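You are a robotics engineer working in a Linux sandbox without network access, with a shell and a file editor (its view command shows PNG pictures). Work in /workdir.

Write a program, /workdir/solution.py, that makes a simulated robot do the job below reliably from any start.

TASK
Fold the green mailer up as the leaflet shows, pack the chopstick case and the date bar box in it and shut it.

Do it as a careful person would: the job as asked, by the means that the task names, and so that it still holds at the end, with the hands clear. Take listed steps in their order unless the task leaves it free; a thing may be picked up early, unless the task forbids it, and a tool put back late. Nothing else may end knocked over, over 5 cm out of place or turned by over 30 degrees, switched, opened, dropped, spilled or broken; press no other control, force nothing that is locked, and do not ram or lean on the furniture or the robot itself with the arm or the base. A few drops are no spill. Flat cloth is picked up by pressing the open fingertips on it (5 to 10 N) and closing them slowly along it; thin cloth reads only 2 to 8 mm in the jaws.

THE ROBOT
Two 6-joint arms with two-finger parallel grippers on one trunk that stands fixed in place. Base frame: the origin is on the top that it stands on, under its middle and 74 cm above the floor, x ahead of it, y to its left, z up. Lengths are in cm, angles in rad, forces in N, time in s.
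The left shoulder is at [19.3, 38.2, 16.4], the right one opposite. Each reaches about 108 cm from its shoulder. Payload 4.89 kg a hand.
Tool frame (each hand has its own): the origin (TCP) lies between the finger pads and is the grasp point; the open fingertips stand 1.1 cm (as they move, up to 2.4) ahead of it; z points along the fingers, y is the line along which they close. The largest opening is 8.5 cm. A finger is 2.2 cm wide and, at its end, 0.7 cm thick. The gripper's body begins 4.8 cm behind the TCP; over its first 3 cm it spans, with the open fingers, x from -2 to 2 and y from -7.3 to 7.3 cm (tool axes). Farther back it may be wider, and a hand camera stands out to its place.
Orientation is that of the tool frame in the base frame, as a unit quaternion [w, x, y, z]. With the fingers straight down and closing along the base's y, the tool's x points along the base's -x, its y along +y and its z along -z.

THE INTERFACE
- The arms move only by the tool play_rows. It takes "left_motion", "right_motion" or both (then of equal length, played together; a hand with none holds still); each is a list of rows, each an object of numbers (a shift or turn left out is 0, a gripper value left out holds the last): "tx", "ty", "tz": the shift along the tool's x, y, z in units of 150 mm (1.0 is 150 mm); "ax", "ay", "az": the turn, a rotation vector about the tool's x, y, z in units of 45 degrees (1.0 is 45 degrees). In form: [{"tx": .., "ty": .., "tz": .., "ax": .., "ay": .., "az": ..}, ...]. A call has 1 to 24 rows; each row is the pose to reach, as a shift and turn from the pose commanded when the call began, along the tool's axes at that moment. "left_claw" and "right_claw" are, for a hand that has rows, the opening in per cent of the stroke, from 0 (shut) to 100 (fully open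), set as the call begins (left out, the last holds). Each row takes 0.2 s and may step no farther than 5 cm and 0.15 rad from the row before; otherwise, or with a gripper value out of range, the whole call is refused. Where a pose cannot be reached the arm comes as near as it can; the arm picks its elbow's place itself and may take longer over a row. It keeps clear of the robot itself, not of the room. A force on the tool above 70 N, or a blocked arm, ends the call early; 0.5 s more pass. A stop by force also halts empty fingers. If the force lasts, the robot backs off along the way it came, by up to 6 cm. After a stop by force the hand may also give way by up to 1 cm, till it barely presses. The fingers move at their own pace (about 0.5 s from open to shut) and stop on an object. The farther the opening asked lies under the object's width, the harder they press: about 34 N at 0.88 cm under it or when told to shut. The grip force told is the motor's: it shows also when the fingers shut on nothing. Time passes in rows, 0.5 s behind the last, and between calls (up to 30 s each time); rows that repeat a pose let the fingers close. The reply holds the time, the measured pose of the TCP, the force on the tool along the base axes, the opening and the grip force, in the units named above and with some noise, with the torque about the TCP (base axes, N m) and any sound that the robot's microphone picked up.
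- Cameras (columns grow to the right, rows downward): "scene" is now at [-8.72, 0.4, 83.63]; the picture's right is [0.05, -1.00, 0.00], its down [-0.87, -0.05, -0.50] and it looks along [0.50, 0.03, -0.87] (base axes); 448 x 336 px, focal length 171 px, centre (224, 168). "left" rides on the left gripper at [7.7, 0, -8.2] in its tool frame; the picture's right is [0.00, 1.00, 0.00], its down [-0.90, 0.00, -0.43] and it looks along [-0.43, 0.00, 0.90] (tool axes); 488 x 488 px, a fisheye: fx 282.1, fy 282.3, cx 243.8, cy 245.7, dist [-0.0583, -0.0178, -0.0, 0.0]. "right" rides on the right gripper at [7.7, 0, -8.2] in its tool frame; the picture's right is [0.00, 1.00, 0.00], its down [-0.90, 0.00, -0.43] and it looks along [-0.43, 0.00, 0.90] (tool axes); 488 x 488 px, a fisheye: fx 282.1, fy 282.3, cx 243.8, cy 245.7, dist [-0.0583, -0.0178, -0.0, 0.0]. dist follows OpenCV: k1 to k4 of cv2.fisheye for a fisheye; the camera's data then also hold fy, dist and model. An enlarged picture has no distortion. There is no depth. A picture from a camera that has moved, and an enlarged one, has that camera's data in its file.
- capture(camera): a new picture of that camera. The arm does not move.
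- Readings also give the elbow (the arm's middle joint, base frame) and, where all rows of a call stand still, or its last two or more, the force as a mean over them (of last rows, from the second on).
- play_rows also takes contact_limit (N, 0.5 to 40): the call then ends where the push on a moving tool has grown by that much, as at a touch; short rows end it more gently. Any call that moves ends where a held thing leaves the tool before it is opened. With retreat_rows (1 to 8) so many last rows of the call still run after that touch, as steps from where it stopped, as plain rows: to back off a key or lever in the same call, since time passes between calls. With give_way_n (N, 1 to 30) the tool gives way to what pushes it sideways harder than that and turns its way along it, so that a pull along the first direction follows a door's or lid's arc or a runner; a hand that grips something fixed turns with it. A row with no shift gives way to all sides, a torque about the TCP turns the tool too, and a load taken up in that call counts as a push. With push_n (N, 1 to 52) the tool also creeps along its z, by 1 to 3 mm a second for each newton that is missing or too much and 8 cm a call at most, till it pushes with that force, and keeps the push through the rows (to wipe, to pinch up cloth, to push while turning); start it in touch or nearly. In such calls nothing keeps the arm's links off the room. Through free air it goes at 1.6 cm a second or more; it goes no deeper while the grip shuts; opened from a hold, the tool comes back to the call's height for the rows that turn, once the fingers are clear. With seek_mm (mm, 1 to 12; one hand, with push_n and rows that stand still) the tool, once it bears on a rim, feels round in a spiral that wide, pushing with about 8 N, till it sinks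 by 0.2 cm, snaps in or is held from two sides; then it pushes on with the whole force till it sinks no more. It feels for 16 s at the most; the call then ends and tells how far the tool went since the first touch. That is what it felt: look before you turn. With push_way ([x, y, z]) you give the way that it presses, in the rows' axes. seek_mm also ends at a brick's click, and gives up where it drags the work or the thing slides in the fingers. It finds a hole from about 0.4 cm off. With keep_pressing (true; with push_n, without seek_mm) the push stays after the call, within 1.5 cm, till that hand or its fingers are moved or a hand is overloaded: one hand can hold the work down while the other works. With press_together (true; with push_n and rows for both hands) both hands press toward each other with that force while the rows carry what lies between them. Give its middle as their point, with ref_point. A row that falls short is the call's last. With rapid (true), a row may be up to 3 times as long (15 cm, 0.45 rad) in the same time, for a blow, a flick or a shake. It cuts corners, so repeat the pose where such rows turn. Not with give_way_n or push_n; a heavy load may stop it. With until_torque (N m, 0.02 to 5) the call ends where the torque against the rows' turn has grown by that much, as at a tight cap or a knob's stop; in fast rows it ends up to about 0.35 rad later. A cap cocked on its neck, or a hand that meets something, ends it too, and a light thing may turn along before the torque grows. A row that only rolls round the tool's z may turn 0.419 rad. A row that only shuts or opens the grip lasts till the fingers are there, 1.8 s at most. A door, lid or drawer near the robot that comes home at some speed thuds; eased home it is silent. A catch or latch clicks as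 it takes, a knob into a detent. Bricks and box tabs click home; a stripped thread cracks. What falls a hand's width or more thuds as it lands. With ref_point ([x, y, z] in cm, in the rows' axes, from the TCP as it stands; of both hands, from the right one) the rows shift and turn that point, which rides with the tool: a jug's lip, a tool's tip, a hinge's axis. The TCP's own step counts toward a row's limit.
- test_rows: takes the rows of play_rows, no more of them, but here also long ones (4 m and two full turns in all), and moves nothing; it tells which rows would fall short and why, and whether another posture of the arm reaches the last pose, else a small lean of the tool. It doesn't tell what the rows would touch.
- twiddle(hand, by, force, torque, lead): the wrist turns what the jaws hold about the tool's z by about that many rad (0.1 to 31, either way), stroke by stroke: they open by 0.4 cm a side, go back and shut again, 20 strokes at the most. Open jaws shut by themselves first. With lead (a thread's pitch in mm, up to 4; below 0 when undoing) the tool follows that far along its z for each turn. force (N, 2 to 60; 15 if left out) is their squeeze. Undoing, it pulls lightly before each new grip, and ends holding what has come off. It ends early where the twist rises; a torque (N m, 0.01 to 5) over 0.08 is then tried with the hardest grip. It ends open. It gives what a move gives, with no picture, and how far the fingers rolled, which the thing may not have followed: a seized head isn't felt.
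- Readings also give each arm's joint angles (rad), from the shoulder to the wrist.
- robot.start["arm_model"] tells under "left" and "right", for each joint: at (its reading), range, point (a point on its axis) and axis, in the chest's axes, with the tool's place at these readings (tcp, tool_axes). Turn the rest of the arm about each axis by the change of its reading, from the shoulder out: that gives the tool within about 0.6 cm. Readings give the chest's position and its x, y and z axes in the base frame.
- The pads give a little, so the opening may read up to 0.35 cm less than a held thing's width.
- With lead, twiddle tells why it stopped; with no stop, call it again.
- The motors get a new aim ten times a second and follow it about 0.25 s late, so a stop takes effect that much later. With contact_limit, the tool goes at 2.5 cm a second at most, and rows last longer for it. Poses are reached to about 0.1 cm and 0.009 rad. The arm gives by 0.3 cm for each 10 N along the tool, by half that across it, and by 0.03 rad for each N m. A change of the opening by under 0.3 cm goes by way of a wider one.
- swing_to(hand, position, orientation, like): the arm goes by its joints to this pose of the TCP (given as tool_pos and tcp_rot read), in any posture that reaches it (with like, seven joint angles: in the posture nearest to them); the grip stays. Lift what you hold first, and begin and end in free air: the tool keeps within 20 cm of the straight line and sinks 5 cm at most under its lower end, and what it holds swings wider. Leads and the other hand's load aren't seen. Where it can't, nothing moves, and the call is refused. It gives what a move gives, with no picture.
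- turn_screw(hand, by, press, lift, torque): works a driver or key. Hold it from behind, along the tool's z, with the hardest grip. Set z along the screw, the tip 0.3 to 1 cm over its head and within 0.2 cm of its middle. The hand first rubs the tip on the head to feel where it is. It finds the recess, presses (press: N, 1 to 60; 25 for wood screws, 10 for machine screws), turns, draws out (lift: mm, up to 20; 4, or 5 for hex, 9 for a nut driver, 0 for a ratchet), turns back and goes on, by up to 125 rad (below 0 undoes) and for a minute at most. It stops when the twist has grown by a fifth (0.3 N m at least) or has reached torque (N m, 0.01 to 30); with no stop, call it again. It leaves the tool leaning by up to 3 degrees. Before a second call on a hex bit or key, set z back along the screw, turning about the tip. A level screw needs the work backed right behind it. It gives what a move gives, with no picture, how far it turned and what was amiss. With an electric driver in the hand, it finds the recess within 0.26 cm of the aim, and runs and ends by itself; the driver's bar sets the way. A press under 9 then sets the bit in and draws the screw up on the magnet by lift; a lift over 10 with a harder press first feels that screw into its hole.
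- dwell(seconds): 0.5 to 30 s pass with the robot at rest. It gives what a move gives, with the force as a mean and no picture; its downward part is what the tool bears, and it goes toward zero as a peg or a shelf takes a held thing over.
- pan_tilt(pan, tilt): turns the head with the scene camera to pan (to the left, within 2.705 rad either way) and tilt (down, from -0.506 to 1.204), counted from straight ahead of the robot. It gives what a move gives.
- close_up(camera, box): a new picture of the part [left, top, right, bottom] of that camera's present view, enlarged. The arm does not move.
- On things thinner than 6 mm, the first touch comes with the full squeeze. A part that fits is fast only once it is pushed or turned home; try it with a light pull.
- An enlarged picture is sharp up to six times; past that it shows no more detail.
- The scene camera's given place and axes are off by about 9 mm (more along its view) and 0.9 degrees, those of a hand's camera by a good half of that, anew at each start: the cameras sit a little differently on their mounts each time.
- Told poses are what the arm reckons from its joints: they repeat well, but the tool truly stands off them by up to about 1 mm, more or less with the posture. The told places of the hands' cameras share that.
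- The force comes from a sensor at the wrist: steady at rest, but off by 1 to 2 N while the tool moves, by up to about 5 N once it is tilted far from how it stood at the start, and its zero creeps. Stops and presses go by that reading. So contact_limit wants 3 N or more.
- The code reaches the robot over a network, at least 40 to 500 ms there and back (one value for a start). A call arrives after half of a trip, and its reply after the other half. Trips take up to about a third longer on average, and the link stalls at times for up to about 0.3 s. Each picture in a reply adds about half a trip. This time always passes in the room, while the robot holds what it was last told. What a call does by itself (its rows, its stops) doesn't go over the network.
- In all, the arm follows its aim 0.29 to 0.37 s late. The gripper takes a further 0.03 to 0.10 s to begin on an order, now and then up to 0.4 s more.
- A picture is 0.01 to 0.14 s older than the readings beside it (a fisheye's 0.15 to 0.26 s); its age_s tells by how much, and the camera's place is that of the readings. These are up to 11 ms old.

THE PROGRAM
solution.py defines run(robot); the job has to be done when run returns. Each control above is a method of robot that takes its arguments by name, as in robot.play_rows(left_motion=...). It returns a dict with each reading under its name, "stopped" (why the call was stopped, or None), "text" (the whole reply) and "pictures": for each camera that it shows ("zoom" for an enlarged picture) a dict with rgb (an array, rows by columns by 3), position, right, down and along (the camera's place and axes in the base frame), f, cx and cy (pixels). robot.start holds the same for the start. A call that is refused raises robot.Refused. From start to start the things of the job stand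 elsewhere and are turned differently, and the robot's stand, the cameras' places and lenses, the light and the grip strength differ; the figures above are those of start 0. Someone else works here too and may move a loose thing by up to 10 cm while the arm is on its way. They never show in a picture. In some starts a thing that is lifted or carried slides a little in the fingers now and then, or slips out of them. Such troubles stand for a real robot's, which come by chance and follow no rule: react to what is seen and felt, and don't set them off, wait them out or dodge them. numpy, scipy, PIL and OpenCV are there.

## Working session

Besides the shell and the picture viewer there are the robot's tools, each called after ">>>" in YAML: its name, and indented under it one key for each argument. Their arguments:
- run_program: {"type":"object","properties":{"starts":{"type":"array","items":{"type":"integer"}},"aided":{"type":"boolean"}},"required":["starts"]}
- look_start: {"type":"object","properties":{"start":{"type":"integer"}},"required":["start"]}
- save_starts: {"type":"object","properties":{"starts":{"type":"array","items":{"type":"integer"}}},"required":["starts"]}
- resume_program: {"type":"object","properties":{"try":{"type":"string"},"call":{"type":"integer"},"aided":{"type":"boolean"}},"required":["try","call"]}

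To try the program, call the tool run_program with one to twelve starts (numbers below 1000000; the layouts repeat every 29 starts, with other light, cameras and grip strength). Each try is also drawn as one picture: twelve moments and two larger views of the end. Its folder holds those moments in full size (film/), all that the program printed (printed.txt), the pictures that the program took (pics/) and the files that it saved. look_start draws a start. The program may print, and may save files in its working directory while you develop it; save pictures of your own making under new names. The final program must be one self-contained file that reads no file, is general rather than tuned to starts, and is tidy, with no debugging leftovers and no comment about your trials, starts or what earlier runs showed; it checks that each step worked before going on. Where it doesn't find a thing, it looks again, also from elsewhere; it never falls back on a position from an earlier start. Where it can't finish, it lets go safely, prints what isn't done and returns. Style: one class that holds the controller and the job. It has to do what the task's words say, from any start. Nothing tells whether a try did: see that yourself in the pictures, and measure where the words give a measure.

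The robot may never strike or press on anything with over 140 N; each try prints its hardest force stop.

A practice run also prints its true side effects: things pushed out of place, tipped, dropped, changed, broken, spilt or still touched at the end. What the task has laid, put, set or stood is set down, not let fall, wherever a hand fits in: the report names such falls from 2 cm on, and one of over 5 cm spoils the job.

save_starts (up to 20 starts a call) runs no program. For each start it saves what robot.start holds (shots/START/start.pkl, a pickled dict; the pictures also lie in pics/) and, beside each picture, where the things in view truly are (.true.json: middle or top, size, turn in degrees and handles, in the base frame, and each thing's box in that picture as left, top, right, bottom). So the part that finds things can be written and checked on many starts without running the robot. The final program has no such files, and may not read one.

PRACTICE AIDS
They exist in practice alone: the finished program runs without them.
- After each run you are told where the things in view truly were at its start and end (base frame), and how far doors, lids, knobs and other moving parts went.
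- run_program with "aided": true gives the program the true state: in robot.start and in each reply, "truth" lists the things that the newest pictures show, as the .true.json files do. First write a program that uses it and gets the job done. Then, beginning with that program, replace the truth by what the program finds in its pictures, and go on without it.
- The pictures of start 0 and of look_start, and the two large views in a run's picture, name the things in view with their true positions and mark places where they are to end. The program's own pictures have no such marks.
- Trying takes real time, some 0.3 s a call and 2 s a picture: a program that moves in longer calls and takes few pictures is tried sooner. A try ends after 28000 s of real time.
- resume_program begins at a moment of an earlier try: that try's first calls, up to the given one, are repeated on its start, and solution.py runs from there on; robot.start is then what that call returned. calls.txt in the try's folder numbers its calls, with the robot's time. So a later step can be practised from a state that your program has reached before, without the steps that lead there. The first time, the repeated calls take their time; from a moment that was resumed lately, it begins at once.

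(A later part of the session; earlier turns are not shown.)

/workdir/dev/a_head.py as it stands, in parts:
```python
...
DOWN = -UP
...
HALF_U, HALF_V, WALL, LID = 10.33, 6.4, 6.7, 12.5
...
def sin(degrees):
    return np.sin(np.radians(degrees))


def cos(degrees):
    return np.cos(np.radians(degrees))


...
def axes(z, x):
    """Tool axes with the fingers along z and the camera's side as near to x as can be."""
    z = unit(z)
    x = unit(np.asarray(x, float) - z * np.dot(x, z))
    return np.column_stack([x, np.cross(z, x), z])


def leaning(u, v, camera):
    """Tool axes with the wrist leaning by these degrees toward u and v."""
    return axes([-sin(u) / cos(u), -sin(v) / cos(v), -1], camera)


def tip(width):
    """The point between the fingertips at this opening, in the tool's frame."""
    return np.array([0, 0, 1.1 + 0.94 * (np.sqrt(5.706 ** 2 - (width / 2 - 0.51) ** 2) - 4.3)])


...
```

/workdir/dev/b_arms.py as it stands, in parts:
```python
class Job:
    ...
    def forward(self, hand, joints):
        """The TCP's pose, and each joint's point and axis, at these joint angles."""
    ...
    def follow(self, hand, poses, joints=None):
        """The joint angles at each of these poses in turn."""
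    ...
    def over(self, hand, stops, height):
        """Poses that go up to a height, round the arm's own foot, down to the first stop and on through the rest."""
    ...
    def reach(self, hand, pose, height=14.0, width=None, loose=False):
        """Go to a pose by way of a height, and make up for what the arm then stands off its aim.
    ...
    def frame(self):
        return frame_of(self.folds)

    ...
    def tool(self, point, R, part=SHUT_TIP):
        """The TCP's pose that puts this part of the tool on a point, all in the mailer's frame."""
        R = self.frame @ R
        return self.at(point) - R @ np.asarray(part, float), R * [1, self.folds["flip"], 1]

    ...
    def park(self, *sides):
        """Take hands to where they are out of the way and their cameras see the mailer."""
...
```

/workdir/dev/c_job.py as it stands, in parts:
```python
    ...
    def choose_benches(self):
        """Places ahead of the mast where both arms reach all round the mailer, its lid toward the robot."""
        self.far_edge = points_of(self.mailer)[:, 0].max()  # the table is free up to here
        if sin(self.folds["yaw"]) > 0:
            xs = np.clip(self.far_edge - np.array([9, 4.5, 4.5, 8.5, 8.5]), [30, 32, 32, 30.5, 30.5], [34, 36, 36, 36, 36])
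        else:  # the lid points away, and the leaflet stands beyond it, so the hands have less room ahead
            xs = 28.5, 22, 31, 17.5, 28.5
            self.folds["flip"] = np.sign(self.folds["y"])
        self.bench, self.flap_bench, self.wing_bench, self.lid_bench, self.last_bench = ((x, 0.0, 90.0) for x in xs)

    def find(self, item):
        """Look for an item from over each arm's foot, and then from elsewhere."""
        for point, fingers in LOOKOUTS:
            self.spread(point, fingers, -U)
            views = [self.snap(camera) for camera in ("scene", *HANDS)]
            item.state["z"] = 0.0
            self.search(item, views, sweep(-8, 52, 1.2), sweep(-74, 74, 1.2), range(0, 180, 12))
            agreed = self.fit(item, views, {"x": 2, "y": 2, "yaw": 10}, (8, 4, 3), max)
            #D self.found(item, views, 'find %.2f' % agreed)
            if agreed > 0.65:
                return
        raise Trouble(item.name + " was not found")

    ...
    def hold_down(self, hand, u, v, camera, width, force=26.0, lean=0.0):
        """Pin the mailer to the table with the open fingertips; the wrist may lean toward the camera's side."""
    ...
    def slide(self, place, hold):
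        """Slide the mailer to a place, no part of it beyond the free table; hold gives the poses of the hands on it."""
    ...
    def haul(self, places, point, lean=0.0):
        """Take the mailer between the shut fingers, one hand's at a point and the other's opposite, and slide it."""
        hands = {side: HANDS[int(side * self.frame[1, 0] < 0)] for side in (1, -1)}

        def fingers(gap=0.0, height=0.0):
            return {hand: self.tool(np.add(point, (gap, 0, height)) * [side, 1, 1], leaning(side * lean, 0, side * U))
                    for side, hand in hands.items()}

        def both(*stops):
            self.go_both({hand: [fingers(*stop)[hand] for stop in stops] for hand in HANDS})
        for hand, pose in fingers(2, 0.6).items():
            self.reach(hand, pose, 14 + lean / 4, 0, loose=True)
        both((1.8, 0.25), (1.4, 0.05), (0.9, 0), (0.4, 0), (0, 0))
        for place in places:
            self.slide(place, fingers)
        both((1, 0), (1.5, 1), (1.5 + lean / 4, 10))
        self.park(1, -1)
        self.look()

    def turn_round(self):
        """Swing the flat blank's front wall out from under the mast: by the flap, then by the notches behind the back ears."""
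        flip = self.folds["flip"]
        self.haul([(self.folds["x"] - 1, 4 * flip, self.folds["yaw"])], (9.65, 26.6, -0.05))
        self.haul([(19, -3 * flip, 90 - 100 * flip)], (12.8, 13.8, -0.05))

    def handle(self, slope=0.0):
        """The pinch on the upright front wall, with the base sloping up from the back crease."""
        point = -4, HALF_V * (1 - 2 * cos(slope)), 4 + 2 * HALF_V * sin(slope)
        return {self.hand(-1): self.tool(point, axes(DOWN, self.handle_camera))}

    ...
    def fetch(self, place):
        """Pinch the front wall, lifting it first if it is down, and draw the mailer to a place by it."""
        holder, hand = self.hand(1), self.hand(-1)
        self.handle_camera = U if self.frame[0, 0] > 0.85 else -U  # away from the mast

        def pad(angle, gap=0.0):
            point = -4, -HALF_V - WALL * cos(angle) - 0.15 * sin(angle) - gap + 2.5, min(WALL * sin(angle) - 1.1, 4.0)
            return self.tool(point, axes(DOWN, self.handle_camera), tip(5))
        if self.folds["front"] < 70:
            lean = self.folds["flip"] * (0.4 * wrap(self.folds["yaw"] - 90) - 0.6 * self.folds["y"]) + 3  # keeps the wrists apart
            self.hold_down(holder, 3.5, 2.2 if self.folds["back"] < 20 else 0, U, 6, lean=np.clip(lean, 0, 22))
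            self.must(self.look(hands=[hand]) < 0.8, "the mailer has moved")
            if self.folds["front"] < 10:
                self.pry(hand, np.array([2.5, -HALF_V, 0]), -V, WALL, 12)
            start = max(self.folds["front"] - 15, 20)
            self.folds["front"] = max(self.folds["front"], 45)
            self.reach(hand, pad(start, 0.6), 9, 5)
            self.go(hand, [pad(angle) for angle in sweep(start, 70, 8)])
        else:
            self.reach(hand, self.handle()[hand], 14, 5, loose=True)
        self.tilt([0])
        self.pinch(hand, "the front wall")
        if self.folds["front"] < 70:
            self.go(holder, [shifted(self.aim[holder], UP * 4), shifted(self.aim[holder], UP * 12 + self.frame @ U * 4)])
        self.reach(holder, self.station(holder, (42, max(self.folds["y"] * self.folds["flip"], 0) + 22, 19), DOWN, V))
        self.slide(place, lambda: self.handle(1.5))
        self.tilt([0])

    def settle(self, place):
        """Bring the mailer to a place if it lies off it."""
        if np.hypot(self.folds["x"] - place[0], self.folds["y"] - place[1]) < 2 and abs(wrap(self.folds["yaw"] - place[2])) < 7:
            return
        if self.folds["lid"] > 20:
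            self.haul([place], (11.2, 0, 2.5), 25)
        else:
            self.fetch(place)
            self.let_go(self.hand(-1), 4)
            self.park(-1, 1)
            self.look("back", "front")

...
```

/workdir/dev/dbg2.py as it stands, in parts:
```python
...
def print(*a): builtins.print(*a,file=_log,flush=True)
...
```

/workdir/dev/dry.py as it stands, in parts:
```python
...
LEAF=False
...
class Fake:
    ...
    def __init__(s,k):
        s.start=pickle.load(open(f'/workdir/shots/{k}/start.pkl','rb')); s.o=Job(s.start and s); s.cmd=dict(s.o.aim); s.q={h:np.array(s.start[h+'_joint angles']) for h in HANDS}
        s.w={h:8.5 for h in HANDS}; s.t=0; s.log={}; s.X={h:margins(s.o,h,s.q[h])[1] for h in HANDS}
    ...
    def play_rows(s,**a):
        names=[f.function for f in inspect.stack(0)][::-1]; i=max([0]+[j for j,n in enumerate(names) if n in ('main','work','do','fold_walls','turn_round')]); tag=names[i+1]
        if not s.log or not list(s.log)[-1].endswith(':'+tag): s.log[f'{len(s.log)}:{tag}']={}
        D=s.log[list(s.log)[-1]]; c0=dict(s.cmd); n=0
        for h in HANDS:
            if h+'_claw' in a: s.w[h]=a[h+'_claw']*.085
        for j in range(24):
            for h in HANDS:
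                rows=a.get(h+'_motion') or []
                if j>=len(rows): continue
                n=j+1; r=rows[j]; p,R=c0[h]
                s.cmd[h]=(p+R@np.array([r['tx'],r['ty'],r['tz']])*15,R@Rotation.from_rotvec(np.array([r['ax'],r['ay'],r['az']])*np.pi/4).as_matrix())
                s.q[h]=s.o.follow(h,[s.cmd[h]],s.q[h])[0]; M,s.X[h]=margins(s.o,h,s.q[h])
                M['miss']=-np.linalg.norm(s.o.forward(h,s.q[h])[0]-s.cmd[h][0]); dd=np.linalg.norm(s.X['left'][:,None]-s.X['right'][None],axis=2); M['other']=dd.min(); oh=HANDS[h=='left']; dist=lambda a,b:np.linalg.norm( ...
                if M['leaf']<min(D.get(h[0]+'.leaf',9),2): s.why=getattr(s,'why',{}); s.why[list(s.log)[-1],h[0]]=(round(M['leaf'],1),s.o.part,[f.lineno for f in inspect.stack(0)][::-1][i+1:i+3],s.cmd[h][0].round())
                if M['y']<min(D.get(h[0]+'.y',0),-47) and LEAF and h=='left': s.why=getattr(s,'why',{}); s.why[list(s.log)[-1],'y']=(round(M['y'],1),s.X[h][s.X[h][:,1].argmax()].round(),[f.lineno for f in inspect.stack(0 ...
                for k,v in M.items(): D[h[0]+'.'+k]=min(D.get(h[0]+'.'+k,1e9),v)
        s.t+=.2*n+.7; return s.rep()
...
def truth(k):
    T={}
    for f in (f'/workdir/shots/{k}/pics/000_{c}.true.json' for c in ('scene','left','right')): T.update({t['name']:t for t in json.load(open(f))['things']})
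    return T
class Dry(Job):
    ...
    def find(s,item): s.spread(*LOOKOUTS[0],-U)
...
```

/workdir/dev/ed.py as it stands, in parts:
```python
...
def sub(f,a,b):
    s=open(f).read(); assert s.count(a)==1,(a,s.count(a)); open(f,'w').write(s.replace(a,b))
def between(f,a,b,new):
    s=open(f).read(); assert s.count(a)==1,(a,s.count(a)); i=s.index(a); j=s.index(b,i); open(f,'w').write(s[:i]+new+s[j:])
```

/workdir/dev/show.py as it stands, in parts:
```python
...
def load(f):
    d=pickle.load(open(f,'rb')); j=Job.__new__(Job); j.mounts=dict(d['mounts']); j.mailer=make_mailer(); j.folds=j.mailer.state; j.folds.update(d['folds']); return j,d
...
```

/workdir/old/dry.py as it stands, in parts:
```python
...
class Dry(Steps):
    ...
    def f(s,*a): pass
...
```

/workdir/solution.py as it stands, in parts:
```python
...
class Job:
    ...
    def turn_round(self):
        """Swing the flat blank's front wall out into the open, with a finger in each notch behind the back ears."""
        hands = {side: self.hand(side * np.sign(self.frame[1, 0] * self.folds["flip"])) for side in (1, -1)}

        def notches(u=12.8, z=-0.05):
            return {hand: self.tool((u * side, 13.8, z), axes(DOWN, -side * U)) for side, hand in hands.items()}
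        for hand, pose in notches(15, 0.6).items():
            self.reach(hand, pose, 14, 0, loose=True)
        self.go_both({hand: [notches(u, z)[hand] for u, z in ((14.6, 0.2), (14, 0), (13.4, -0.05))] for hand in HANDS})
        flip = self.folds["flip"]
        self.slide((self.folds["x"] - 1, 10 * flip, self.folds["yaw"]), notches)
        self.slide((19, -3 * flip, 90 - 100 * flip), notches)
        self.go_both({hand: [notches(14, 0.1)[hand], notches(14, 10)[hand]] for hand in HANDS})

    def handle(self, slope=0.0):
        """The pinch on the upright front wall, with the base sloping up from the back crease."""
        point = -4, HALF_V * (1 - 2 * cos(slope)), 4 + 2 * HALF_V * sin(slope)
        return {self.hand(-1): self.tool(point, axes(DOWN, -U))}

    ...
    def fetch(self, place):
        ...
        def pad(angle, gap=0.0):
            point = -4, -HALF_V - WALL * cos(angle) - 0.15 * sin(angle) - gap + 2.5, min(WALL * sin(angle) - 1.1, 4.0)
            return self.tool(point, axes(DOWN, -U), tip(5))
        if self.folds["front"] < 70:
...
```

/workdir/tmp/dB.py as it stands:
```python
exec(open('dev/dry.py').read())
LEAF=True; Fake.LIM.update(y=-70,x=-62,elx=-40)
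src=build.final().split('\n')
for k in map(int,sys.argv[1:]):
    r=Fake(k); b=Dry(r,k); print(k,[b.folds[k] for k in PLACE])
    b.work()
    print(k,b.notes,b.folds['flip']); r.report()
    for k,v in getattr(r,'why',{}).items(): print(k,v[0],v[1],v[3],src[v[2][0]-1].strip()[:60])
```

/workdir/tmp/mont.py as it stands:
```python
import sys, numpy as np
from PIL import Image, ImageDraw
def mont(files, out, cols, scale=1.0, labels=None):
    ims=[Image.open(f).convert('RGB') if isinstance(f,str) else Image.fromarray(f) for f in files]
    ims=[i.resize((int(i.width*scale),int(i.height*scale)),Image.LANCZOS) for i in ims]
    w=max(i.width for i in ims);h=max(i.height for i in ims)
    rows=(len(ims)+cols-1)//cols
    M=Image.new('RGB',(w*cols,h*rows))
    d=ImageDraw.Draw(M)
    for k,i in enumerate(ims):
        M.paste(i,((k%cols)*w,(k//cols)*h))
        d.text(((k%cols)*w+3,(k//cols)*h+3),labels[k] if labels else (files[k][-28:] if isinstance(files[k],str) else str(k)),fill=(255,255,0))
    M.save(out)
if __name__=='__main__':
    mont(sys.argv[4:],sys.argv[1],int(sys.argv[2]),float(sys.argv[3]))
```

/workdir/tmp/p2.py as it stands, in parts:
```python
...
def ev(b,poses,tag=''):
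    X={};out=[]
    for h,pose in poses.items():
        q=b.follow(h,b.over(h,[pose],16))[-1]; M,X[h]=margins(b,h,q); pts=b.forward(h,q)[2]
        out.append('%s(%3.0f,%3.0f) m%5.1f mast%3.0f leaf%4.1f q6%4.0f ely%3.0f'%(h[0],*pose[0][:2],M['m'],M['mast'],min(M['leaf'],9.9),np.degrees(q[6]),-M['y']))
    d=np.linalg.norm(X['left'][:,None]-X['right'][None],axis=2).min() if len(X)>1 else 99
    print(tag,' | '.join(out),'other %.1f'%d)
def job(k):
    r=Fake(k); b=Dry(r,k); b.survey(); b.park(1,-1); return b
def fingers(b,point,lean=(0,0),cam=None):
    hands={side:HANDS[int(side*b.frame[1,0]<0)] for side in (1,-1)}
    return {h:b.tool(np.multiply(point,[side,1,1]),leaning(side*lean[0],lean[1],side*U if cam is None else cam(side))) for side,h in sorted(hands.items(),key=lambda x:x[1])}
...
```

View /workdir/shots/15/pics/000_scene.png

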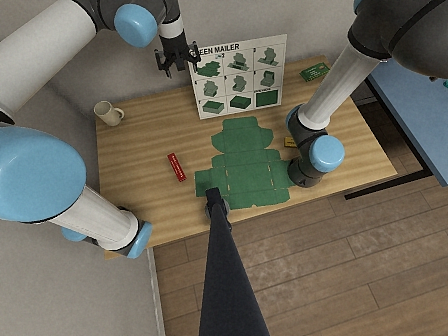

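```bash
cd /workdir; cat > tmp/p3.py <<'E'
import sys; sys.argv=sys.argv[:1]+['x']
exec(open('tmp/p2.py').read())
for k in (15,23,25):
    s=pickle.load(open(f'shots/{k}/start.pkl','rb')); print(k,s['left_tool_pos'],s['left_elbow'],s['right_tool_pos'],s['right_elbow'])
b=job(15)
for z in (3,9,14,22,29):
    print('z',z,'  x=',list(range(14,39,4)))
    for y in (22,18,14,10,6,2):
        row=[]
        for x in range(14,39,4):
            q=b.follow('left',b.over('left',[(np.array([x,y,z*1.0]),axes(DOWN,V))],16))[-1]; pts=b.forward('left',q)[2]
            sh=pts[1]; c=np.array([6,42,sh[2]]); el=pts[3]; ax=b.forward('left',q)[3]; el2=el+(sh-c)-((el-c)@ax[1])*ax[1]
            row.append('%2.0f/%2.0f'%(el[1],el2[1]))
        print('  y',y,*row)
E
python3 tmp/p3.py; ls runs | grep -E "start(15|23|25|44|52|54)(_|$)"; ls runs | tail -8
```

```text
15 [47.49, -0.83, 29.02] [13.31, 36.4, 57.89] [20.72, -92.27, 27.29] [6.79, -44.1, 58.79]
23 [46.75, -8.26, 30.01] [16.61, 32.5, 56.51] [20.73, -92.24, 33.82] [6.81, -43.4, 58.89]
25 [30.89, 77.84, 24.65] [4.81, 35.62, 58.41] [47.33, 3.48, 28.3] [14.69, -35.1, 57.41]
z 3   x= [14, 18, 22, 26, 30, 34, 38]
  y 22 53/42 49/37 46/34 44/32 43/30 42/29 41/28
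  y 18 51/41 48/37 46/34 44/32 42/30 41/29 40/28
  y 14 48/39 46/36 44/33 42/31 41/29 40/28 39/27
  y 10 44/36 43/34 41/32 40/30 39/28 38/27 37/26
  y 6 41/33 40/32 39/30 38/28 37/27 36/25 35/24
  y 2 37/31 37/29 36/28 35/26 35/25 34/24 33/23
z 9   x= [14, 18, 22, 26, 30, 34, 38]
  y 22 56/45 52/40 49/37 46/34 45/32 43/30 42/29
  y 18 56/46 53/42 49/38 47/35 45/33 43/31 42/29
  y 14 53/44 51/41 48/38 46/35 44/32 42/31 41/29
  y 10 50/42 48/39 46/36 44/34 43/32 41/30 40/28
  y 6 46/39 45/37 43/34 42/32 41/30 39/29 38/27
  y 2 43/36 42/34 41/32 39/30 38/29 37/27 36/26
z 14   x= [14, 18, 22, 26, 30, 34, 38]
  y 22 57/46 53/41 50/38 48/35 46/33 44/31 43/30
  y 18 58/48 54/44 51/40 49/37 46/34 45/32 43/31
  y 14 56/47 53/43 51/40 48/37 46/34 44/32 43/30
  y 10 53/45 51/42 49/39 47/36 45/34 43/32 41/30
  y 6 50/42 48/40 46/37 45/35 43/33 41/31 40/29
  y 2 46/39 45/37 43/35 42/33 41/31 39/29 38/27
z 22   x= [14, 18, 22, 26, 30, 34, 38]
  y 22 57/46 54/42 51/38 48/36 46/34 45/32 44/31
  y 18 59/49 56/45 53/41 50/38 48/35 46/33 44/32
  y 14 58/49 55/45 53/42 50/39 48/36 46/34 44/32
  y 10 56/48 54/45 51/41 49/39 47/36 45/34 43/32
  y 6 53/45 51/43 49/40 47/37 45/35 43/33 42/31
  y 2 49/43 48/40 46/38 45/36 43/33 42/31 40/30
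z 29   x= [14, 18, 22, 26, 30, 34, 38]
  y 22 57/46 53/41 51/38 48/36 47/34 45/32 44/31
  y 18 59/49 56/45 53/41 50/38 48/36 46/34 45/32
  y 14 59/50 56/46 53/42 51/39 48/37 46/35 45/33
  y 10 57/49 54/45 52/42 50/39 48/37 46/34 44/32
  y 6 54/47 52/44 50/41 48/38 46/36 44/34 43/32
  y 2 51/44 49/42 48/39 46/37 44/35 43/32 41/30
004_start15
037_start15
037_start23
037_start25
042_start15
043_start47
043_start55
043_start56
044_start41
044_start45
044_start46
044_start47
044_start56
```

```bash
cd /workdir; for d in runs/004_start15 runs/037_start15 runs/037_start23 runs/037_start25 runs/042_start15; do echo == $d; ls $d | tr '\n' ' '; head -c 600 $d/log.txt 2>/dev/null; done; ls runs/042_start15/film runs/037_start23/film
```

```text
== runs/004_start15
calls.txt film film.png pics printed.txt solution.py == runs/037_start15
calls.txt data.pkl film film.png log.txt pics printed.txt solution.py == runs/037_start23
calls.txt data.pkl film film.png log.txt pics printed.txt solution.py == runs/037_start25
calls.txt data.pkl film film.png log.txt pics printed.txt solution.py == runs/042_start15
pics runs/037_start23/film:
00_0s.png
01_5s.png
02_5s.png
03_5s.png
04_5s.png
05_11s.png
06_11s.png
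07_18s.png
08_18s.png
09_19s.png
10_19s.png
11_19s.pngls: cannot access 'runs/042_start15/film': No such file or directory
```

```bash
cd /workdir; cat runs/037_start15/calls.txt | cut -c1-120 | head -20; cat runs/037_start15/printed.txt | head; ls runs/037_start15/pics; grep -n "spread\|station\|def main" runs/037_start15/solution.py | tail; python3 tmp/mont.py tmp/m.png 2 1.5 runs/037_start15/film/07_*.png runs/037_start23/film/07_*.png runs/037_start25/film/07_*.png runs/037_start15/film/00_*.png
```

```text
1 3.7 s play_rows
2 5.0 s pan_tilt
3 5.1 s capture
4 5.2 s close_up
5 8.5 s play_rows
6 8.6 s capture
7 8.7 s capture
8 10.7 s play_rows
9 10.8 s capture
10 11.0 s capture
11 14.2 s play_rows
12 14.3 s capture
13 14.5 s capture
14 17.7 s play_rows
15 17.8 s capture
16 17.9 s capture
17 18.1 s capture
000_left.json
000_left.png
000_right.json
000_right.png
000_scene.json
000_scene.png
003_scene.json
003_scene.png
004_zoom.json
004_zoom.png
006_left.json
006_left.png
007_right.json
007_right.png
010_left.json
010_left.png
011_right.json
011_right.png
013_left.json
013_left.png
014_right.json
014_right.png
017_left.json
017_left.png
018_right.json
018_right.png
019_scene.json
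019_scene.png
649:def main(b,robot):
```

View /workdir/tmp/m.png

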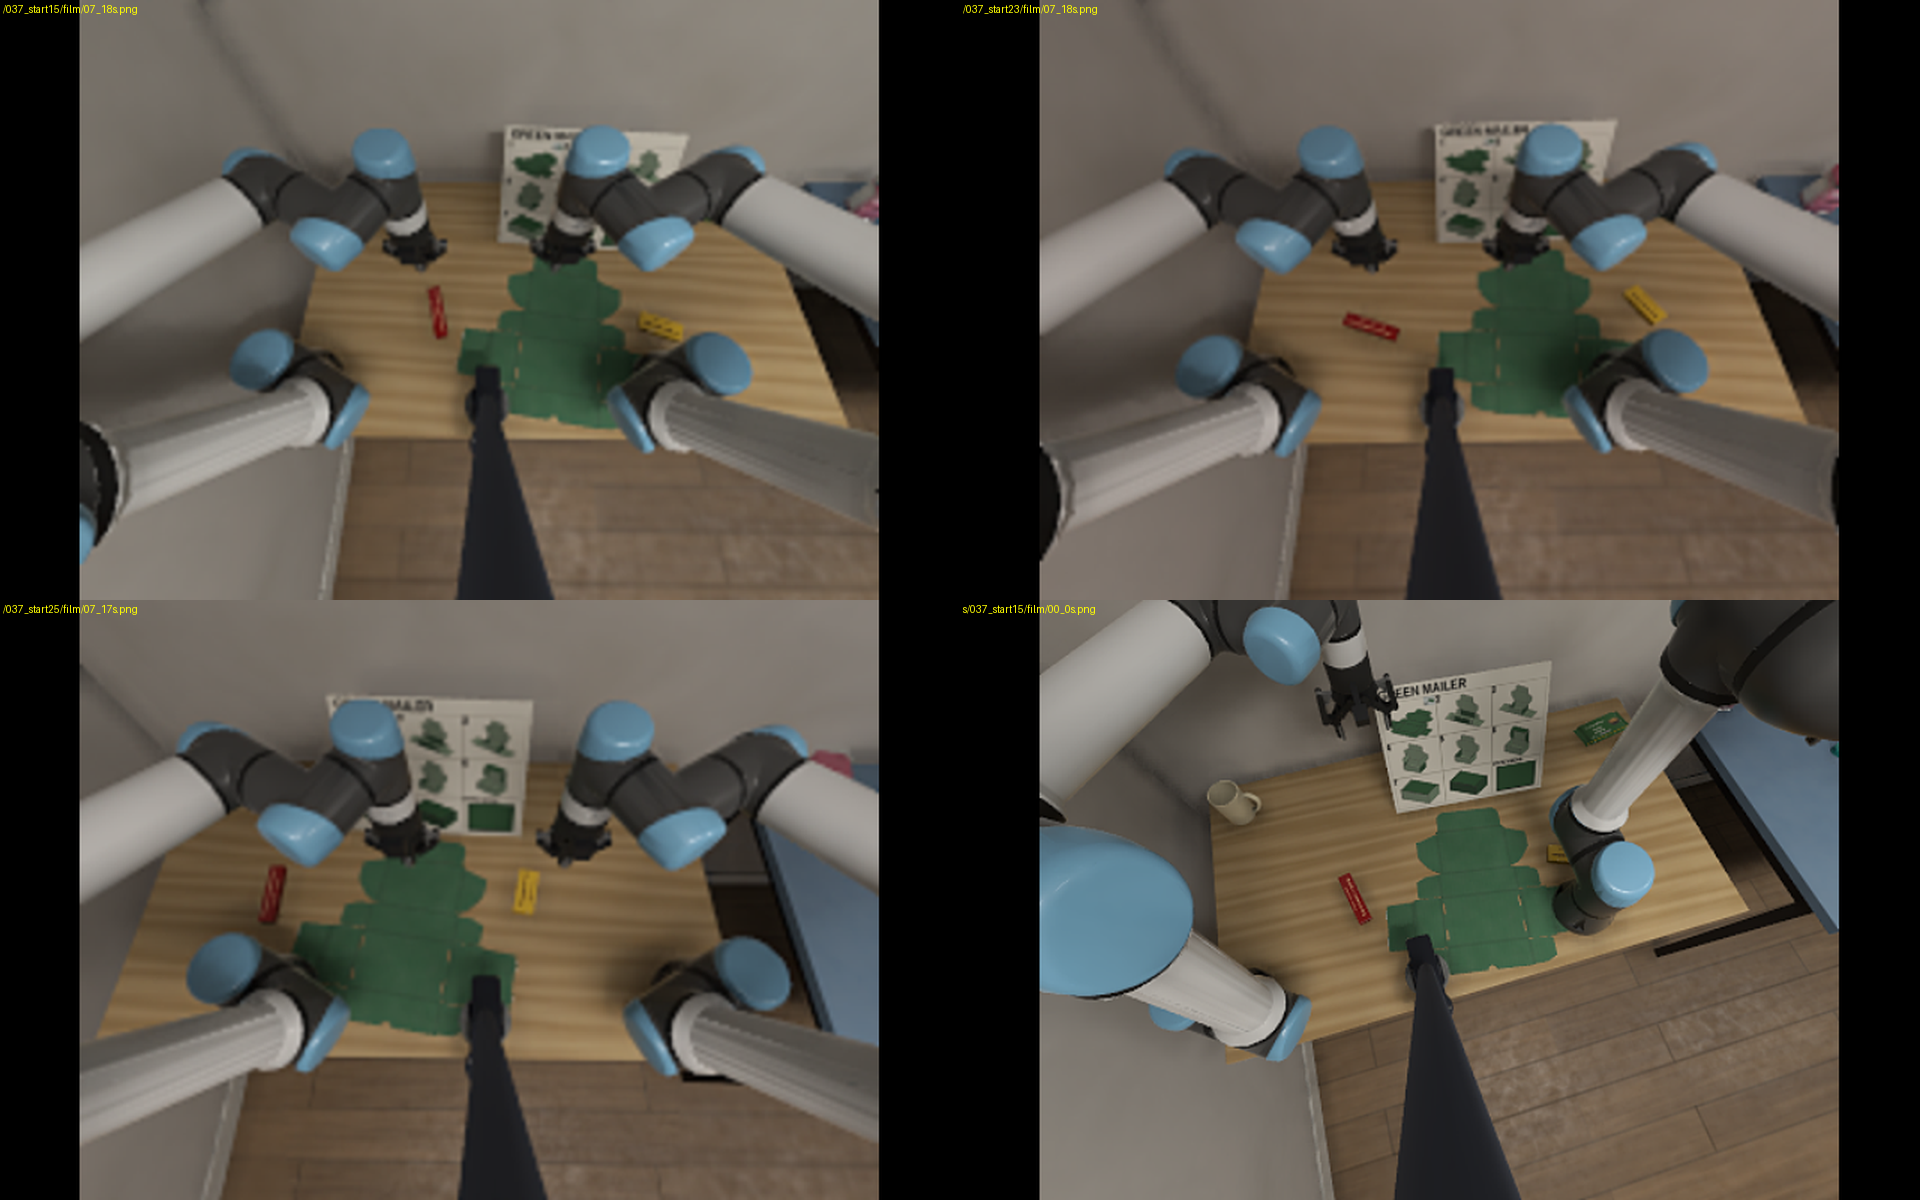

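```bash
cd /workdir; sed -n 649,670p runs/037_start15/solution.py | cut -c1-200; cat > tmp/w1.py <<'E'
import json,numpy as np,cv2
for k in (15,23,25):
    d=f'runs/037_start{k}/pics/019_scene'
    c=json.load(open(d+'.json')); im=cv2.imread(d+'.png')
    g=cv2.GaussianBlur(im,(0,0),0.6).astype(float)
    out=[]
    for row in (275,290,305,320,330):
        s=g[row,60:200].sum(1); j=60+np.argmax(s-np.convolve(s,np.ones(15)/15,'same')*(1)-1000*((np.arange(140)<8)|(np.arange(140)>132)))
        ray=np.array(c['along'])+np.array(c['right'])*(j+.5-c['cx'])/c['f']+np.array(c['down'])*(row+.5-c['cy'])/c['f']
        p=np.array(c['position']); out.append((p+ray*(-70-p[2])/ray[2]).round(1)[:2].tolist())
    print(k,out)
E
python3 tmp/w1.py
```

```text
def main(b,robot):
    D={'truth':robot.start.get('truth')}
    b.home()
    robot.pan_tilt(pan=0.0,tilt=1.15)
    def scene(tag,zoom=True):
        r=robot.capture(camera='scene'); c=r['pictures']['scene']; D[tag+'scene']=c; D[tag+'truth']=r.get('truth')
        if not zoom: return
        P=np.array([[x,y,0] for x in (-5,48) for y in (-36,36)])-c['position']; z=P@c['along']
        u=c['f']*(P@c['right'])/z+c['cx']; v=c['f']*(P@c['down'])/z+c['cy']
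        D[tag+'zoom']=robot.close_up(camera='scene',box=[int(u.min()),int(v.min()),int(u.max()),int(v.max())])['pictures']['zoom']
    scene('home')
    b.play({h:b.over(h,(np.array([40,38*k,22.]),axes((-0.5,0,-0.87),-U)),22) for h,k in zip(HANDS,(1,-1))})
    for h in HANDS: D['item'+h]=robot.capture(camera=h)['pictures'][h]
    for i,(x,y,d) in enumerate(((36,13,-U),(30,11,V),(26,14,U))):
        b.play({h:b.over(h,(np.array([x,y*k,22.]),axes(DOWN,d*[1,k,1])),22) for h,k in zip(HANDS,(1,-1))})
        for h in HANDS: D['%s%d'%(h,i)]=robot.capture(camera=h)['pictures'][h]
    scene('in',False)
    pickle.dump(D,open('data.pkl','wb'))
15 [[-23.9, 53.2], [-32.9, 53.1], [-41.4, 55.7], [-49.5, 55.5], [-54.6, 55.9]]Traceback (most recent call last):
  File "/workdir/tmp/w1.py", line 4, in <module>
    c=json.load(open(d+'.json')); im=cv2.imread(d+'.png')
                ~~~~^^^^^^^^^^^
FileNotFoundError: [Errno 2] No such file or directory: 'runs/037_start23/pics/019_scene.json'
```

```bash
cd /workdir; cat dev/ed.py; grep -n "bench" dev/b_arms.py dev/c_job.py dev/dbg2.py dev/dry.py | cut -c1-170
```

```text
A,B,C='/workdir/dev/a_head.py','/workdir/dev/b_arms.py','/workdir/dev/c_job.py'
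def sub(f,a,b):
    s=open(f).read(); assert s.count(a)==1,(a,s.count(a)); open(f,'w').write(s.replace(a,b))
def between(f,a,b,new):
    s=open(f).read(); assert s.count(a)==1,(a,s.count(a)); i=s.index(a); j=s.index(b,i); open(f,'w').write(s[:i]+new+s[j:])
dev/b_arms.py:17:        self.bench = self.flap_bench = self.wing_bench = self.lid_bench = self.last_bench = None
dev/b_arms.py:237:        """The hand that works on this side of the mailer when it is on the bench."""
dev/b_arms.py:254:            pose = shifted(self.station(hand, (self.bench[0] + 8, 18, 19), DOWN, V), V * np.clip(self.folds["y"], -12, 12))
dev/c_job.py:18:                return self.choose_benches()
dev/c_job.py:21:    def choose_benches(self):
dev/c_job.py:29:        self.bench, self.flap_bench, self.wing_bench, self.lid_bench, self.last_bench = ((x, 0.0, 90.0) for x in xs)
dev/c_job.py:143:    def ready(self, item, clear_bench=False):
dev/c_job.py:148:            in_the_way = clear_bench and np.any((abs(y) < 22) | (abs(y) < 30) & (x > 18))
dev/c_job.py:158:    def clear_bench(self):
dev/c_job.py:178:        self.settle(self.bench)
dev/c_job.py:210:    # ---- bringing the mailer to the bench
dev/c_job.py:354:        self.slide((self.bench[0] + 8.5, *self.bench[1:]), lambda: self.handle(30))
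dev/c_job.py:368:        self.slide(self.bench, lambda: self.handle(1.5))
dev/c_job.py:398:            self.settle(self.bench)
dev/c_job.py:399:        self.fetch(self.bench)
dev/c_job.py:441:        self.settle(self.bench)
dev/c_job.py:495:        self.settle(self.bench)
dev/c_job.py:565:        self.settle(self.bench)
dev/c_job.py:567:        self.slide(self.flap_bench, lambda: {holder: self.side_pinch(1)})
dev/c_job.py:578:        self.slide(self.wing_bench, lambda: {holder: self.side_pinch(1)})
dev/c_job.py:593:            self.settle(self.wing_bench)
dev/c_job.py:603:            self.slide(self.lid_bench, lambda: {self.hand(side): pinch(side, 0, 40) for side in (1, -1)})
dev/c_job.py:624:        self.settle(self.last_bench)
dev/c_job.py:664:        yield "clear the bench", self.clear_bench, {}
dev/dbg2.py:21:            s.far_edge=resume['front']; s.bench,s.flap_bench,s.wing_bench,s.lid_bench,s.last_bench=resume['benches']; s.k=resume['k']; s.bar.side,s.case.si
dev/dbg2.py:31:            benches=[tuple(map(float,b)) for b in (s.bench,s.flap_bench,s.wing_bench,s.lid_bench,s.last_bench)])))
dev/dry.py:80:        s.choose_benches()
```

```bash
cd /workdir; cp -r dev old/dev_2110; cat > tmp/e13.py <<'E'
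exec(open('dev/ed.py').read())
import re
sub(B,"""        self.bench = self.flap_bench = self.wing_bench = self.lid_bench = self.last_bench = None
        self.handle_camera = -U
""","""        self.bench = {}  # where the mailer lies for each stage of the work
        self.handle_u = None
""")
sub(B,'(self.bench[0] + 8, 18, 19)','(self.bench["walls"][0] + 8, 18, 19)')
between(C,'        if sin(self.folds["yaw"]) > 0:\n','    def find(self, item)','''        if sin(self.folds["yaw"]) > 0:
            xs = np.clip(self.far_edge - np.array([9, 0.5, 4.5, 4.5, 8.5, 8.5]), [30, 38.5, 32, 32, 30.5, 30.5], [34, 42.5, 36, 36, 36, 36])
            ys = np.zeros(6)
        else:  # the lid points away, and the leaflet stands beyond it, so the hands have less room ahead
            self.folds["flip"] = np.sign(self.folds["y"])
            xs, ys = (29.3, 36.8, 23.5, 31, 17.3, 28.5), np.array([0, 0, 4, 0, 0, 0]) * self.folds["flip"]
        self.bench = {stage: (x, y, 90.0) for stage, x, y in zip(("walls", "back", "flap", "wings", "lid", "last"), xs, ys)}

''')
s=open(C).read()
s=s.replace('self.slide((self.bench[0] + 8.5, *self.bench[1:]),','self.slide(self.bench["back"],')
s=re.sub(r'self\.bench([,)])',r'self.bench["walls"]\1',s)
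for a,b in (('flap','flap'),('wing','wings'),('lid','lid'),('last','last')): s=s.replace('self.%s_bench'%a,'self.bench["%s"]'%b)
open(C,'w').write(s)
sub(C,'leaning(side * lean, 0, side * U))\n                    for side','leaning(0.6 * side * lean, -lean, side * U))\n                    for side')
sub(C,'self.reach(hand, pose, 14 + lean / 4, 0, loose=True)','self.reach(hand, pose, 14, 0, loose=True)')
sub(C,'''(1.5 + lean / 4, 10))
        self.park(1, -1)''','''(1.5 + lean / 8, 10))
        self.park(-1, 1)''')
sub(C,'self.haul([place], (11.2, 0, 2.5), 25)','self.haul([place], (11.2, 0, 2.5), 35)')
sub(C,'point = -4, HALF_V * (1 - 2 * cos(slope))','point = self.handle_u, HALF_V * (1 - 2 * cos(slope))')
sub(C,'self.tool(point, axes(DOWN, self.handle_camera))}','self.tool(point, axes(DOWN, -U))}')
sub(C,'self.handle_camera = U if self.frame[0, 0] > 0.85 else -U  # away from the mast','u = self.handle_u = 0 if self.frame[0, 0] > 0.85 else -4  # keeps the camera off the mast')
sub(C,'point = -4, -HALF_V - WALL','point = u, -HALF_V - WALL')
sub(C,'axes(DOWN, self.handle_camera), tip(5))','axes(DOWN, -U), tip(5))')
sub(C,'self.hold_down(holder, 3.5, 2.2','self.hold_down(holder, u + 7.5, 2.2')
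sub(C,'np.array([2.5, -HALF_V, 0])','np.array([u + 6.5, -HALF_V, 0])')
sub(C,'''self.haul([(self.folds["x"] - 1, 4 * flip, self.folds["yaw"])], (9.65, 26.6, -0.05))
        self.haul([(19, -3 * flip, 90 - 100 * flip)], (12.8, 13.8, -0.05))''','''self.haul([(self.folds["x"] - 1, 0, self.folds["yaw"])], (9.65, 26.6, -0.05))
        self.haul([(19, -1 * flip, 90 - 90 * flip)], (12.8, 13.8, -0.05))''')
D='dev/dbg2.py'
sub(D,"s.bench,s.flap_bench,s.wing_bench,s.lid_bench,s.last_bench=resume['benches']","s.bench=resume['benches']")
sub(D,"[tuple(map(float,b)) for b in (s.bench,s.flap_bench,s.wing_bench,s.lid_bench,s.last_bench)]","{k:tuple(map(float,b)) for k,b in s.bench.items()}")
sub('dev/dry.py',"-47) and LEAF and h=='left'","-49.5) and LEAF and h=='left' and s.o.start_y<0")
sub('dev/dry.py',"s.cmd=dict(s.o.aim);","s.cmd=dict(s.o.aim); s.o.start_y=truth(k)['green mailer']['centre'][1];")
E
python3 tmp/e13.py; python3 tmp/dB.py 15 23 25 2>&1 | cut -c1-200
```

```text
15 [10.0, -17.4, -99.0]
15 [('y', array([ 20., -44.]), 'shove', array([ 17., -51.]), 'room 5.6'), ('y', array([ 17., -51.]), 'shove', array([ 21., -41.]), 'room 1.5'), ('y', array([ 21., -41.,  68.]), (40, 1)), -46, ('r', ar
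   0:survey r.y -88.7
   1:clear_bench r.m 0.7
   3:haul r.m -0.7
   8:fold_front l.leaf 1.2
   10:tuck_ears r.leaf 0.7 r.m 0.8
   12:tuck_ears l.leaf 0.7 l.m 0.9
   26:fold_flap l.leaf 1.1
   28:fold_wings r.leaf -0.6 l.leaf -0.6
   29:park r.leaf 0.1 l.leaf 0.1
   30:tuck_flap r.m 1.0
   t 829
('0:survey', 'y') -50.0 [-8. 50. 56.] [26. 14. 22.] return axes([-sin(u) / cos(u), -sin(v) / cos(v), -1], camera
('8:fold_front', 'l') 1.2 (-10, array([44.,  6.,  2.])) [43.  6.  4.] self.reach(hand, front(22), 11, 0)
('10:tuck_ears', 'r') 0.7 (-6, array([ 49., -13.,   7.])) [ 40. -15.   4.] self.tuck_ear(side, end)
('12:tuck_ears', 'l') 0.7 (-8, array([49., 13.,  7.])) [40. 15.  4.] self.tuck_ear(side, end)
('26:fold_flap', 'y') -50.1 [-3. 50. 57.] [23.  6. 29.] self.reach(hand, pinch(start, 7.5), 29, 5)
('26:fold_flap', 'l') 1.1 (24, array([47., -0., 16.])) [20. -0. 19.] self.go(hand, [pinch(flap) for flap in sweep(start, 100, 6)]
('28:fold_wings', 'l') -0.6 (24, array([52., 11., 20.])) [26. 12. 13.] self.go_both({self.hand(side): [shifted(self.aim[self.hand(s
('28:fold_wings', 'r') -0.6 (24, array([ 52., -11.,  20.])) [ 26. -12.  13.] self.go_both({self.hand(side): [shifted(self.aim[self.hand(s
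('29:park', 'r') 0.1 (24, array([ 52., -15.,  21.])) [ 26. -16.  14.] self.go(hand, self.over(hand, [pose], 14), 0)
('29:park', 'l') 0.1 (24, array([52., 15., 21.])) [26. 16. 14.] self.go(hand, self.over(hand, [pose], 14), 0)
23 [11.6, -23.3, -94.0]
23 [('r', array([20., 17., 71.]), (25, 0)), 35] -1.0
   0:survey r.y -88.7
   3:haul r.m -0.4
   8:fold_front l.leaf 1.2
   10:tuck_ears r.leaf 0.7 r.m 0.9
   12:tuck_ears l.leaf 0.7 l.m 0.9
   26:fold_flap l.leaf 1.2
   28:fold_wings r.leaf -0.6 l.leaf -0.6
   29:park r.leaf 0.1 l.leaf 0.1
   30:tuck_flap r.m 1.1
   t 794
('0:survey', 'y') -50.0 [-8. 50. 56.] [26. 14. 22.] return axes([-sin(u) / cos(u), -sin(v) / cos(v), -1], camera
('8:fold_front', 'l') 1.2 (-10, array([44.,  6.,  2.])) [43.  6.  4.] self.reach(hand, front(22), 11, 0)
('10:tuck_ears', 'r') 0.7 (-6, array([ 49., -13.,   7.])) [ 40. -15.   4.] self.tuck_ear(side, end)
('12:tuck_ears', 'l') 0.7 (-8, array([49., 13.,  7.])) [40. 15.  4.] self.tuck_ear(side, end)
('26:fold_flap', 'y') -50.1 [-3. 50. 57.] [23.  6. 29.] self.reach(hand, pinch(start, 7.5), 29, 5)
('26:fold_flap', 'l') 1.2 (24, array([47.,  0., 16.])) [20. -0. 19.] self.go(hand, [pinch(flap) for flap in sweep(start, 100, 6)]
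('28:fold_wings', 'l') -0.6 (24, array([52., 11., 20.])) [26. 12. 13.] self.go_both({self.hand(side): [shifted(self.aim[self.hand(s
('28:fold_wings', 'r') -0.6 (24, array([ 52., -11.,  20.])) [ 26. -12.  13.] self.go_both({self.hand(side): [shifted(self.aim[self.hand(s
('29:park', 'r') 0.1 (24, array([ 52., -15.,  21.])) [ 26. -16.  14.] self.go(hand, self.over(hand, [pose], 14), 0)
('29:park', 'l') 0.1 (24, array([52., 15., 21.])) [26. 16. 14.] self.go(hand, self.over(hand, [pose], 14), 0)
25 [12.1, 18.0, -99.0]
25 [('y', array([ 29.,  -9., -10.]), (25, 0)), -35] 1.0
   0:survey l.y -77.8
   3:haul l.m -0.2
   8:fold_front r.leaf 1.2
   10:tuck_ears l.leaf 0.7 l.m 0.9
   12:tuck_ears r.leaf 0.7 r.m 0.8
   26:fold_flap r.leaf 1.2
   28:fold_wings l.leaf -0.6 r.leaf -0.6
   29:park l.leaf 0.1 r.leaf 0.1
   30:tuck_flap l.m 1.1
   t 789
('8:fold_front', 'r') 1.2 (-10, array([44., -6.,  2.])) [43. -6.  4.] self.reach(hand, front(22), 11, 0)
('10:tuck_ears', 'l') 0.7 (-8, array([49., 13.,  7.])) [40. 15.  4.] self.tuck_ear(side, end)
('12:tuck_ears', 'r') 0.7 (-6, array([ 49., -13.,   7.])) [ 40. -15.   4.] self.tuck_ear(side, end)
('26:fold_flap', 'r') 1.2 (24, array([47., -0., 16.])) [20. -0. 19.] self.go(hand, [pinch(flap) for flap in sweep(start, 100, 6)]
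('28:fold_wings', 'l') -0.6 (24, array([52., 11., 20.])) [26. 12. 13.] self.go_both({self.hand(side): [shifted(self.aim[self.hand(s
('28:fold_wings', 'r') -0.6 (24, array([ 52., -11.,  20.])) [ 26. -12.  13.] self.go_both({self.hand(side): [shifted(self.aim[self.hand(s
('29:park', 'l') 0.1 (24, array([52., 15., 21.])) [26. 16. 14.] self.go(hand, self.over(hand, [pose], 14), 0)
('29:park', 'r') 0.1 (24, array([ 52., -15.,  21.])) [ 26. -16.  14.] self.go(hand, self.over(hand, [pose], 14), 0)
```

```bash
cd /workdir; cat > tmp/e14.py <<'E'
exec(open('dev/ed.py').read())
sub('dev/dry.py',"                for k,v in M.items(): D","                if M['m']<min(D.get(h[0]+'.m',9),1) and LEAF: s.why=getattr(s,'why',{}); s.why[list(s.log)[-1],'m']=(round(M['m'],1),h,[f.lineno for f in inspect.stack(0)][::-1][i+1:i+3],s.cmd[h][0].round())\n                for k,v in M.items(): D")
E
python3 tmp/e14.py; python3 tmp/dB.py 15 23 25 2>&1 | grep "'m')" | cut -c1-200; cat > tmp/p4.py <<'E'
import sys; sys.argv=sys.argv[:1]+['x']
exec(open('tmp/p2.py').read())
b=job(15)
for x,y,yaw in ((9,0,261),(9,3,261),(9,5,261),(14,2,245),(16,2,230),(17,2,215),(18,2,200),(18,1,180),(18,3,180),(18,3,190),(18,5,190)):
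    b.folds.update(x=x,y=y,yaw=yaw); ev(b,fingers(b,(12.8,13.8,0)),'%d %d %d'%(x,y,yaw))
    if yaw in (180,190,261): ev(b,fingers(b,(14.8,13.8,0)),'   gap')
E
python3 tmp/p4.py
```

```text
('1:clear_bench', 'm') 0.7 right [ 19. -49.   3.] self.ready(item, True)
('3:haul', 'm') -0.7 right [ 12. -18.   2.] self.slide(place, fingers)
('10:tuck_ears', 'm') 0.8 right [ 19. -16.   4.] self.tuck_ear(side, end)
('12:tuck_ears', 'm') 0.9 left [19. 16.  4.] self.tuck_ear(side, end)
('3:haul', 'm') -0.4 right [ 13. -18.   2.] self.slide(place, fingers)
('10:tuck_ears', 'm') 0.9 right [ 19. -16.   4.] self.tuck_ear(side, end)
('12:tuck_ears', 'm') 0.9 left [19. 16.  4.] self.tuck_ear(side, end)
('3:haul', 'm') -0.2 left [13. 18.  2.] self.slide(place, fingers)
('10:tuck_ears', 'm') 0.9 left [19. 16.  4.] self.tuck_ear(side, end)
('12:tuck_ears', 'm') 0.8 right [ 19. -16.   4.] self.tuck_ear(side, end)
9 0 261 l( 25, 10) m  9.4 mast 23 leaf 9.9 q6 -61 ely 40 | r( 21,-15) m  4.6 mast 24 leaf 9.9 q6 -45 ely 44 other 25.6
   gap l( 25, 12) m  8.2 mast 25 leaf 9.9 q6 -64 ely 41 | r( 20,-17) m  3.0 mast 25 leaf 9.9 q6 -48 ely 45 other 29.6
9 3 261 l( 25, 13) m  7.4 mast 25 leaf 9.9 q6 -65 ely 42 | r( 21,-12) m  6.9 mast 22 leaf 9.9 q6 -40 ely 42 other 25.6
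   gap l( 25, 15) m  6.1 mast 26 leaf 9.9 q6 -69 ely 43 | r( 20,-14) m  5.3 mast 23 leaf 9.9 q6 -43 ely 44 other 29.6
9 5 261 l( 25, 15) m  6.0 mast 26 leaf 9.9 q6 -68 ely 43 | r( 21,-10) m  8.4 mast 21 leaf 9.9 q6 -38 ely 41 other 25.6
   gap l( 25, 17) m  4.8 mast 27 leaf 9.9 q6 -72 ely 43 | r( 20,-12) m  6.8 mast 22 leaf 9.9 q6 -40 ely 43 other 29.6
14 2 245 l( 32,  8) m 14.3 mast 26 leaf 8.7 q6 -80 ely 37 | r( 21,-15) m  4.4 mast 25 leaf 9.9 q6 -31 ely 44 other 25.6
16 2 230 l( 35,  3) m 18.1 mast 27 leaf 6.3 q6 -92 ely 34 | r( 18,-17) m  2.3 mast 24 leaf 9.9 q6 -14 ely 46 other 25.6
17 2 215 l( 35, -2) m 20.5 mast 27 leaf 4.7 q6-103 ely 31 | r( 14,-17) m  1.1 mast 22 leaf 9.9 q6   6 ely 49 other 24.9
18 2 200 l( 35, -7) m 22.3 mast 26 leaf 4.6 q6-114 ely 29 | r( 11,-15) m  1.4 mast 18 leaf 9.9 q6  30 ely 50 other 23.3
18 1 180 l(  5,-13) m 21.5 mast  2 leaf 9.9 q6  77 ely 26 | r( 31,-13) m 10.7 mast 27 leaf 7.9 q6-151 ely 40 other 15.9
   gap l(  3,-13) m 21.5 mast  1 leaf 9.9 q6  79 ely 26 | r( 33,-13) m 11.8 mast 29 leaf 6.3 q6-152 ely 39 other 19.2
18 3 180 l(  5,-11) m 20.5 mast  3 leaf 9.9 q6  76 ely 27 | r( 31,-11) m 11.9 mast 27 leaf 7.9 q6-148 ely 39 other 16.4
   gap l(  3,-11) m 20.5 mast  1 leaf 9.9 q6  78 ely 27 | r( 33,-11) m 12.9 mast 28 leaf 6.3 q6-150 ely 38 other 19.7
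18 3 190 l( 33, -8) m 22.5 mast 25 leaf 6.0 q6-122 ely 28 | r(  8,-13) m  3.2 mast 14 leaf 9.9 q6  49 ely 48 other 21.8
   gap l( 35, -8) m 22.8 mast 26 leaf 4.4 q6-123 ely 28 | r(  6,-13) m  2.9 mast 14 leaf 9.9 q6  53 ely 48 other 25.0
18 5 190 l( 33, -6) m 21.8 mast 25 leaf 6.0 q6-123 ely 29 | r(  8,-11) m  4.9 mast 12 leaf 9.9 q6  51 ely 45 other 21.5
   gap l( 35, -6) m 22.1 mast 26 leaf 4.4 q6-125 ely 29 | r(  6,-11) m  4.6 mast 13 leaf 9.9 q6  55 ely 46 other 24.7
```

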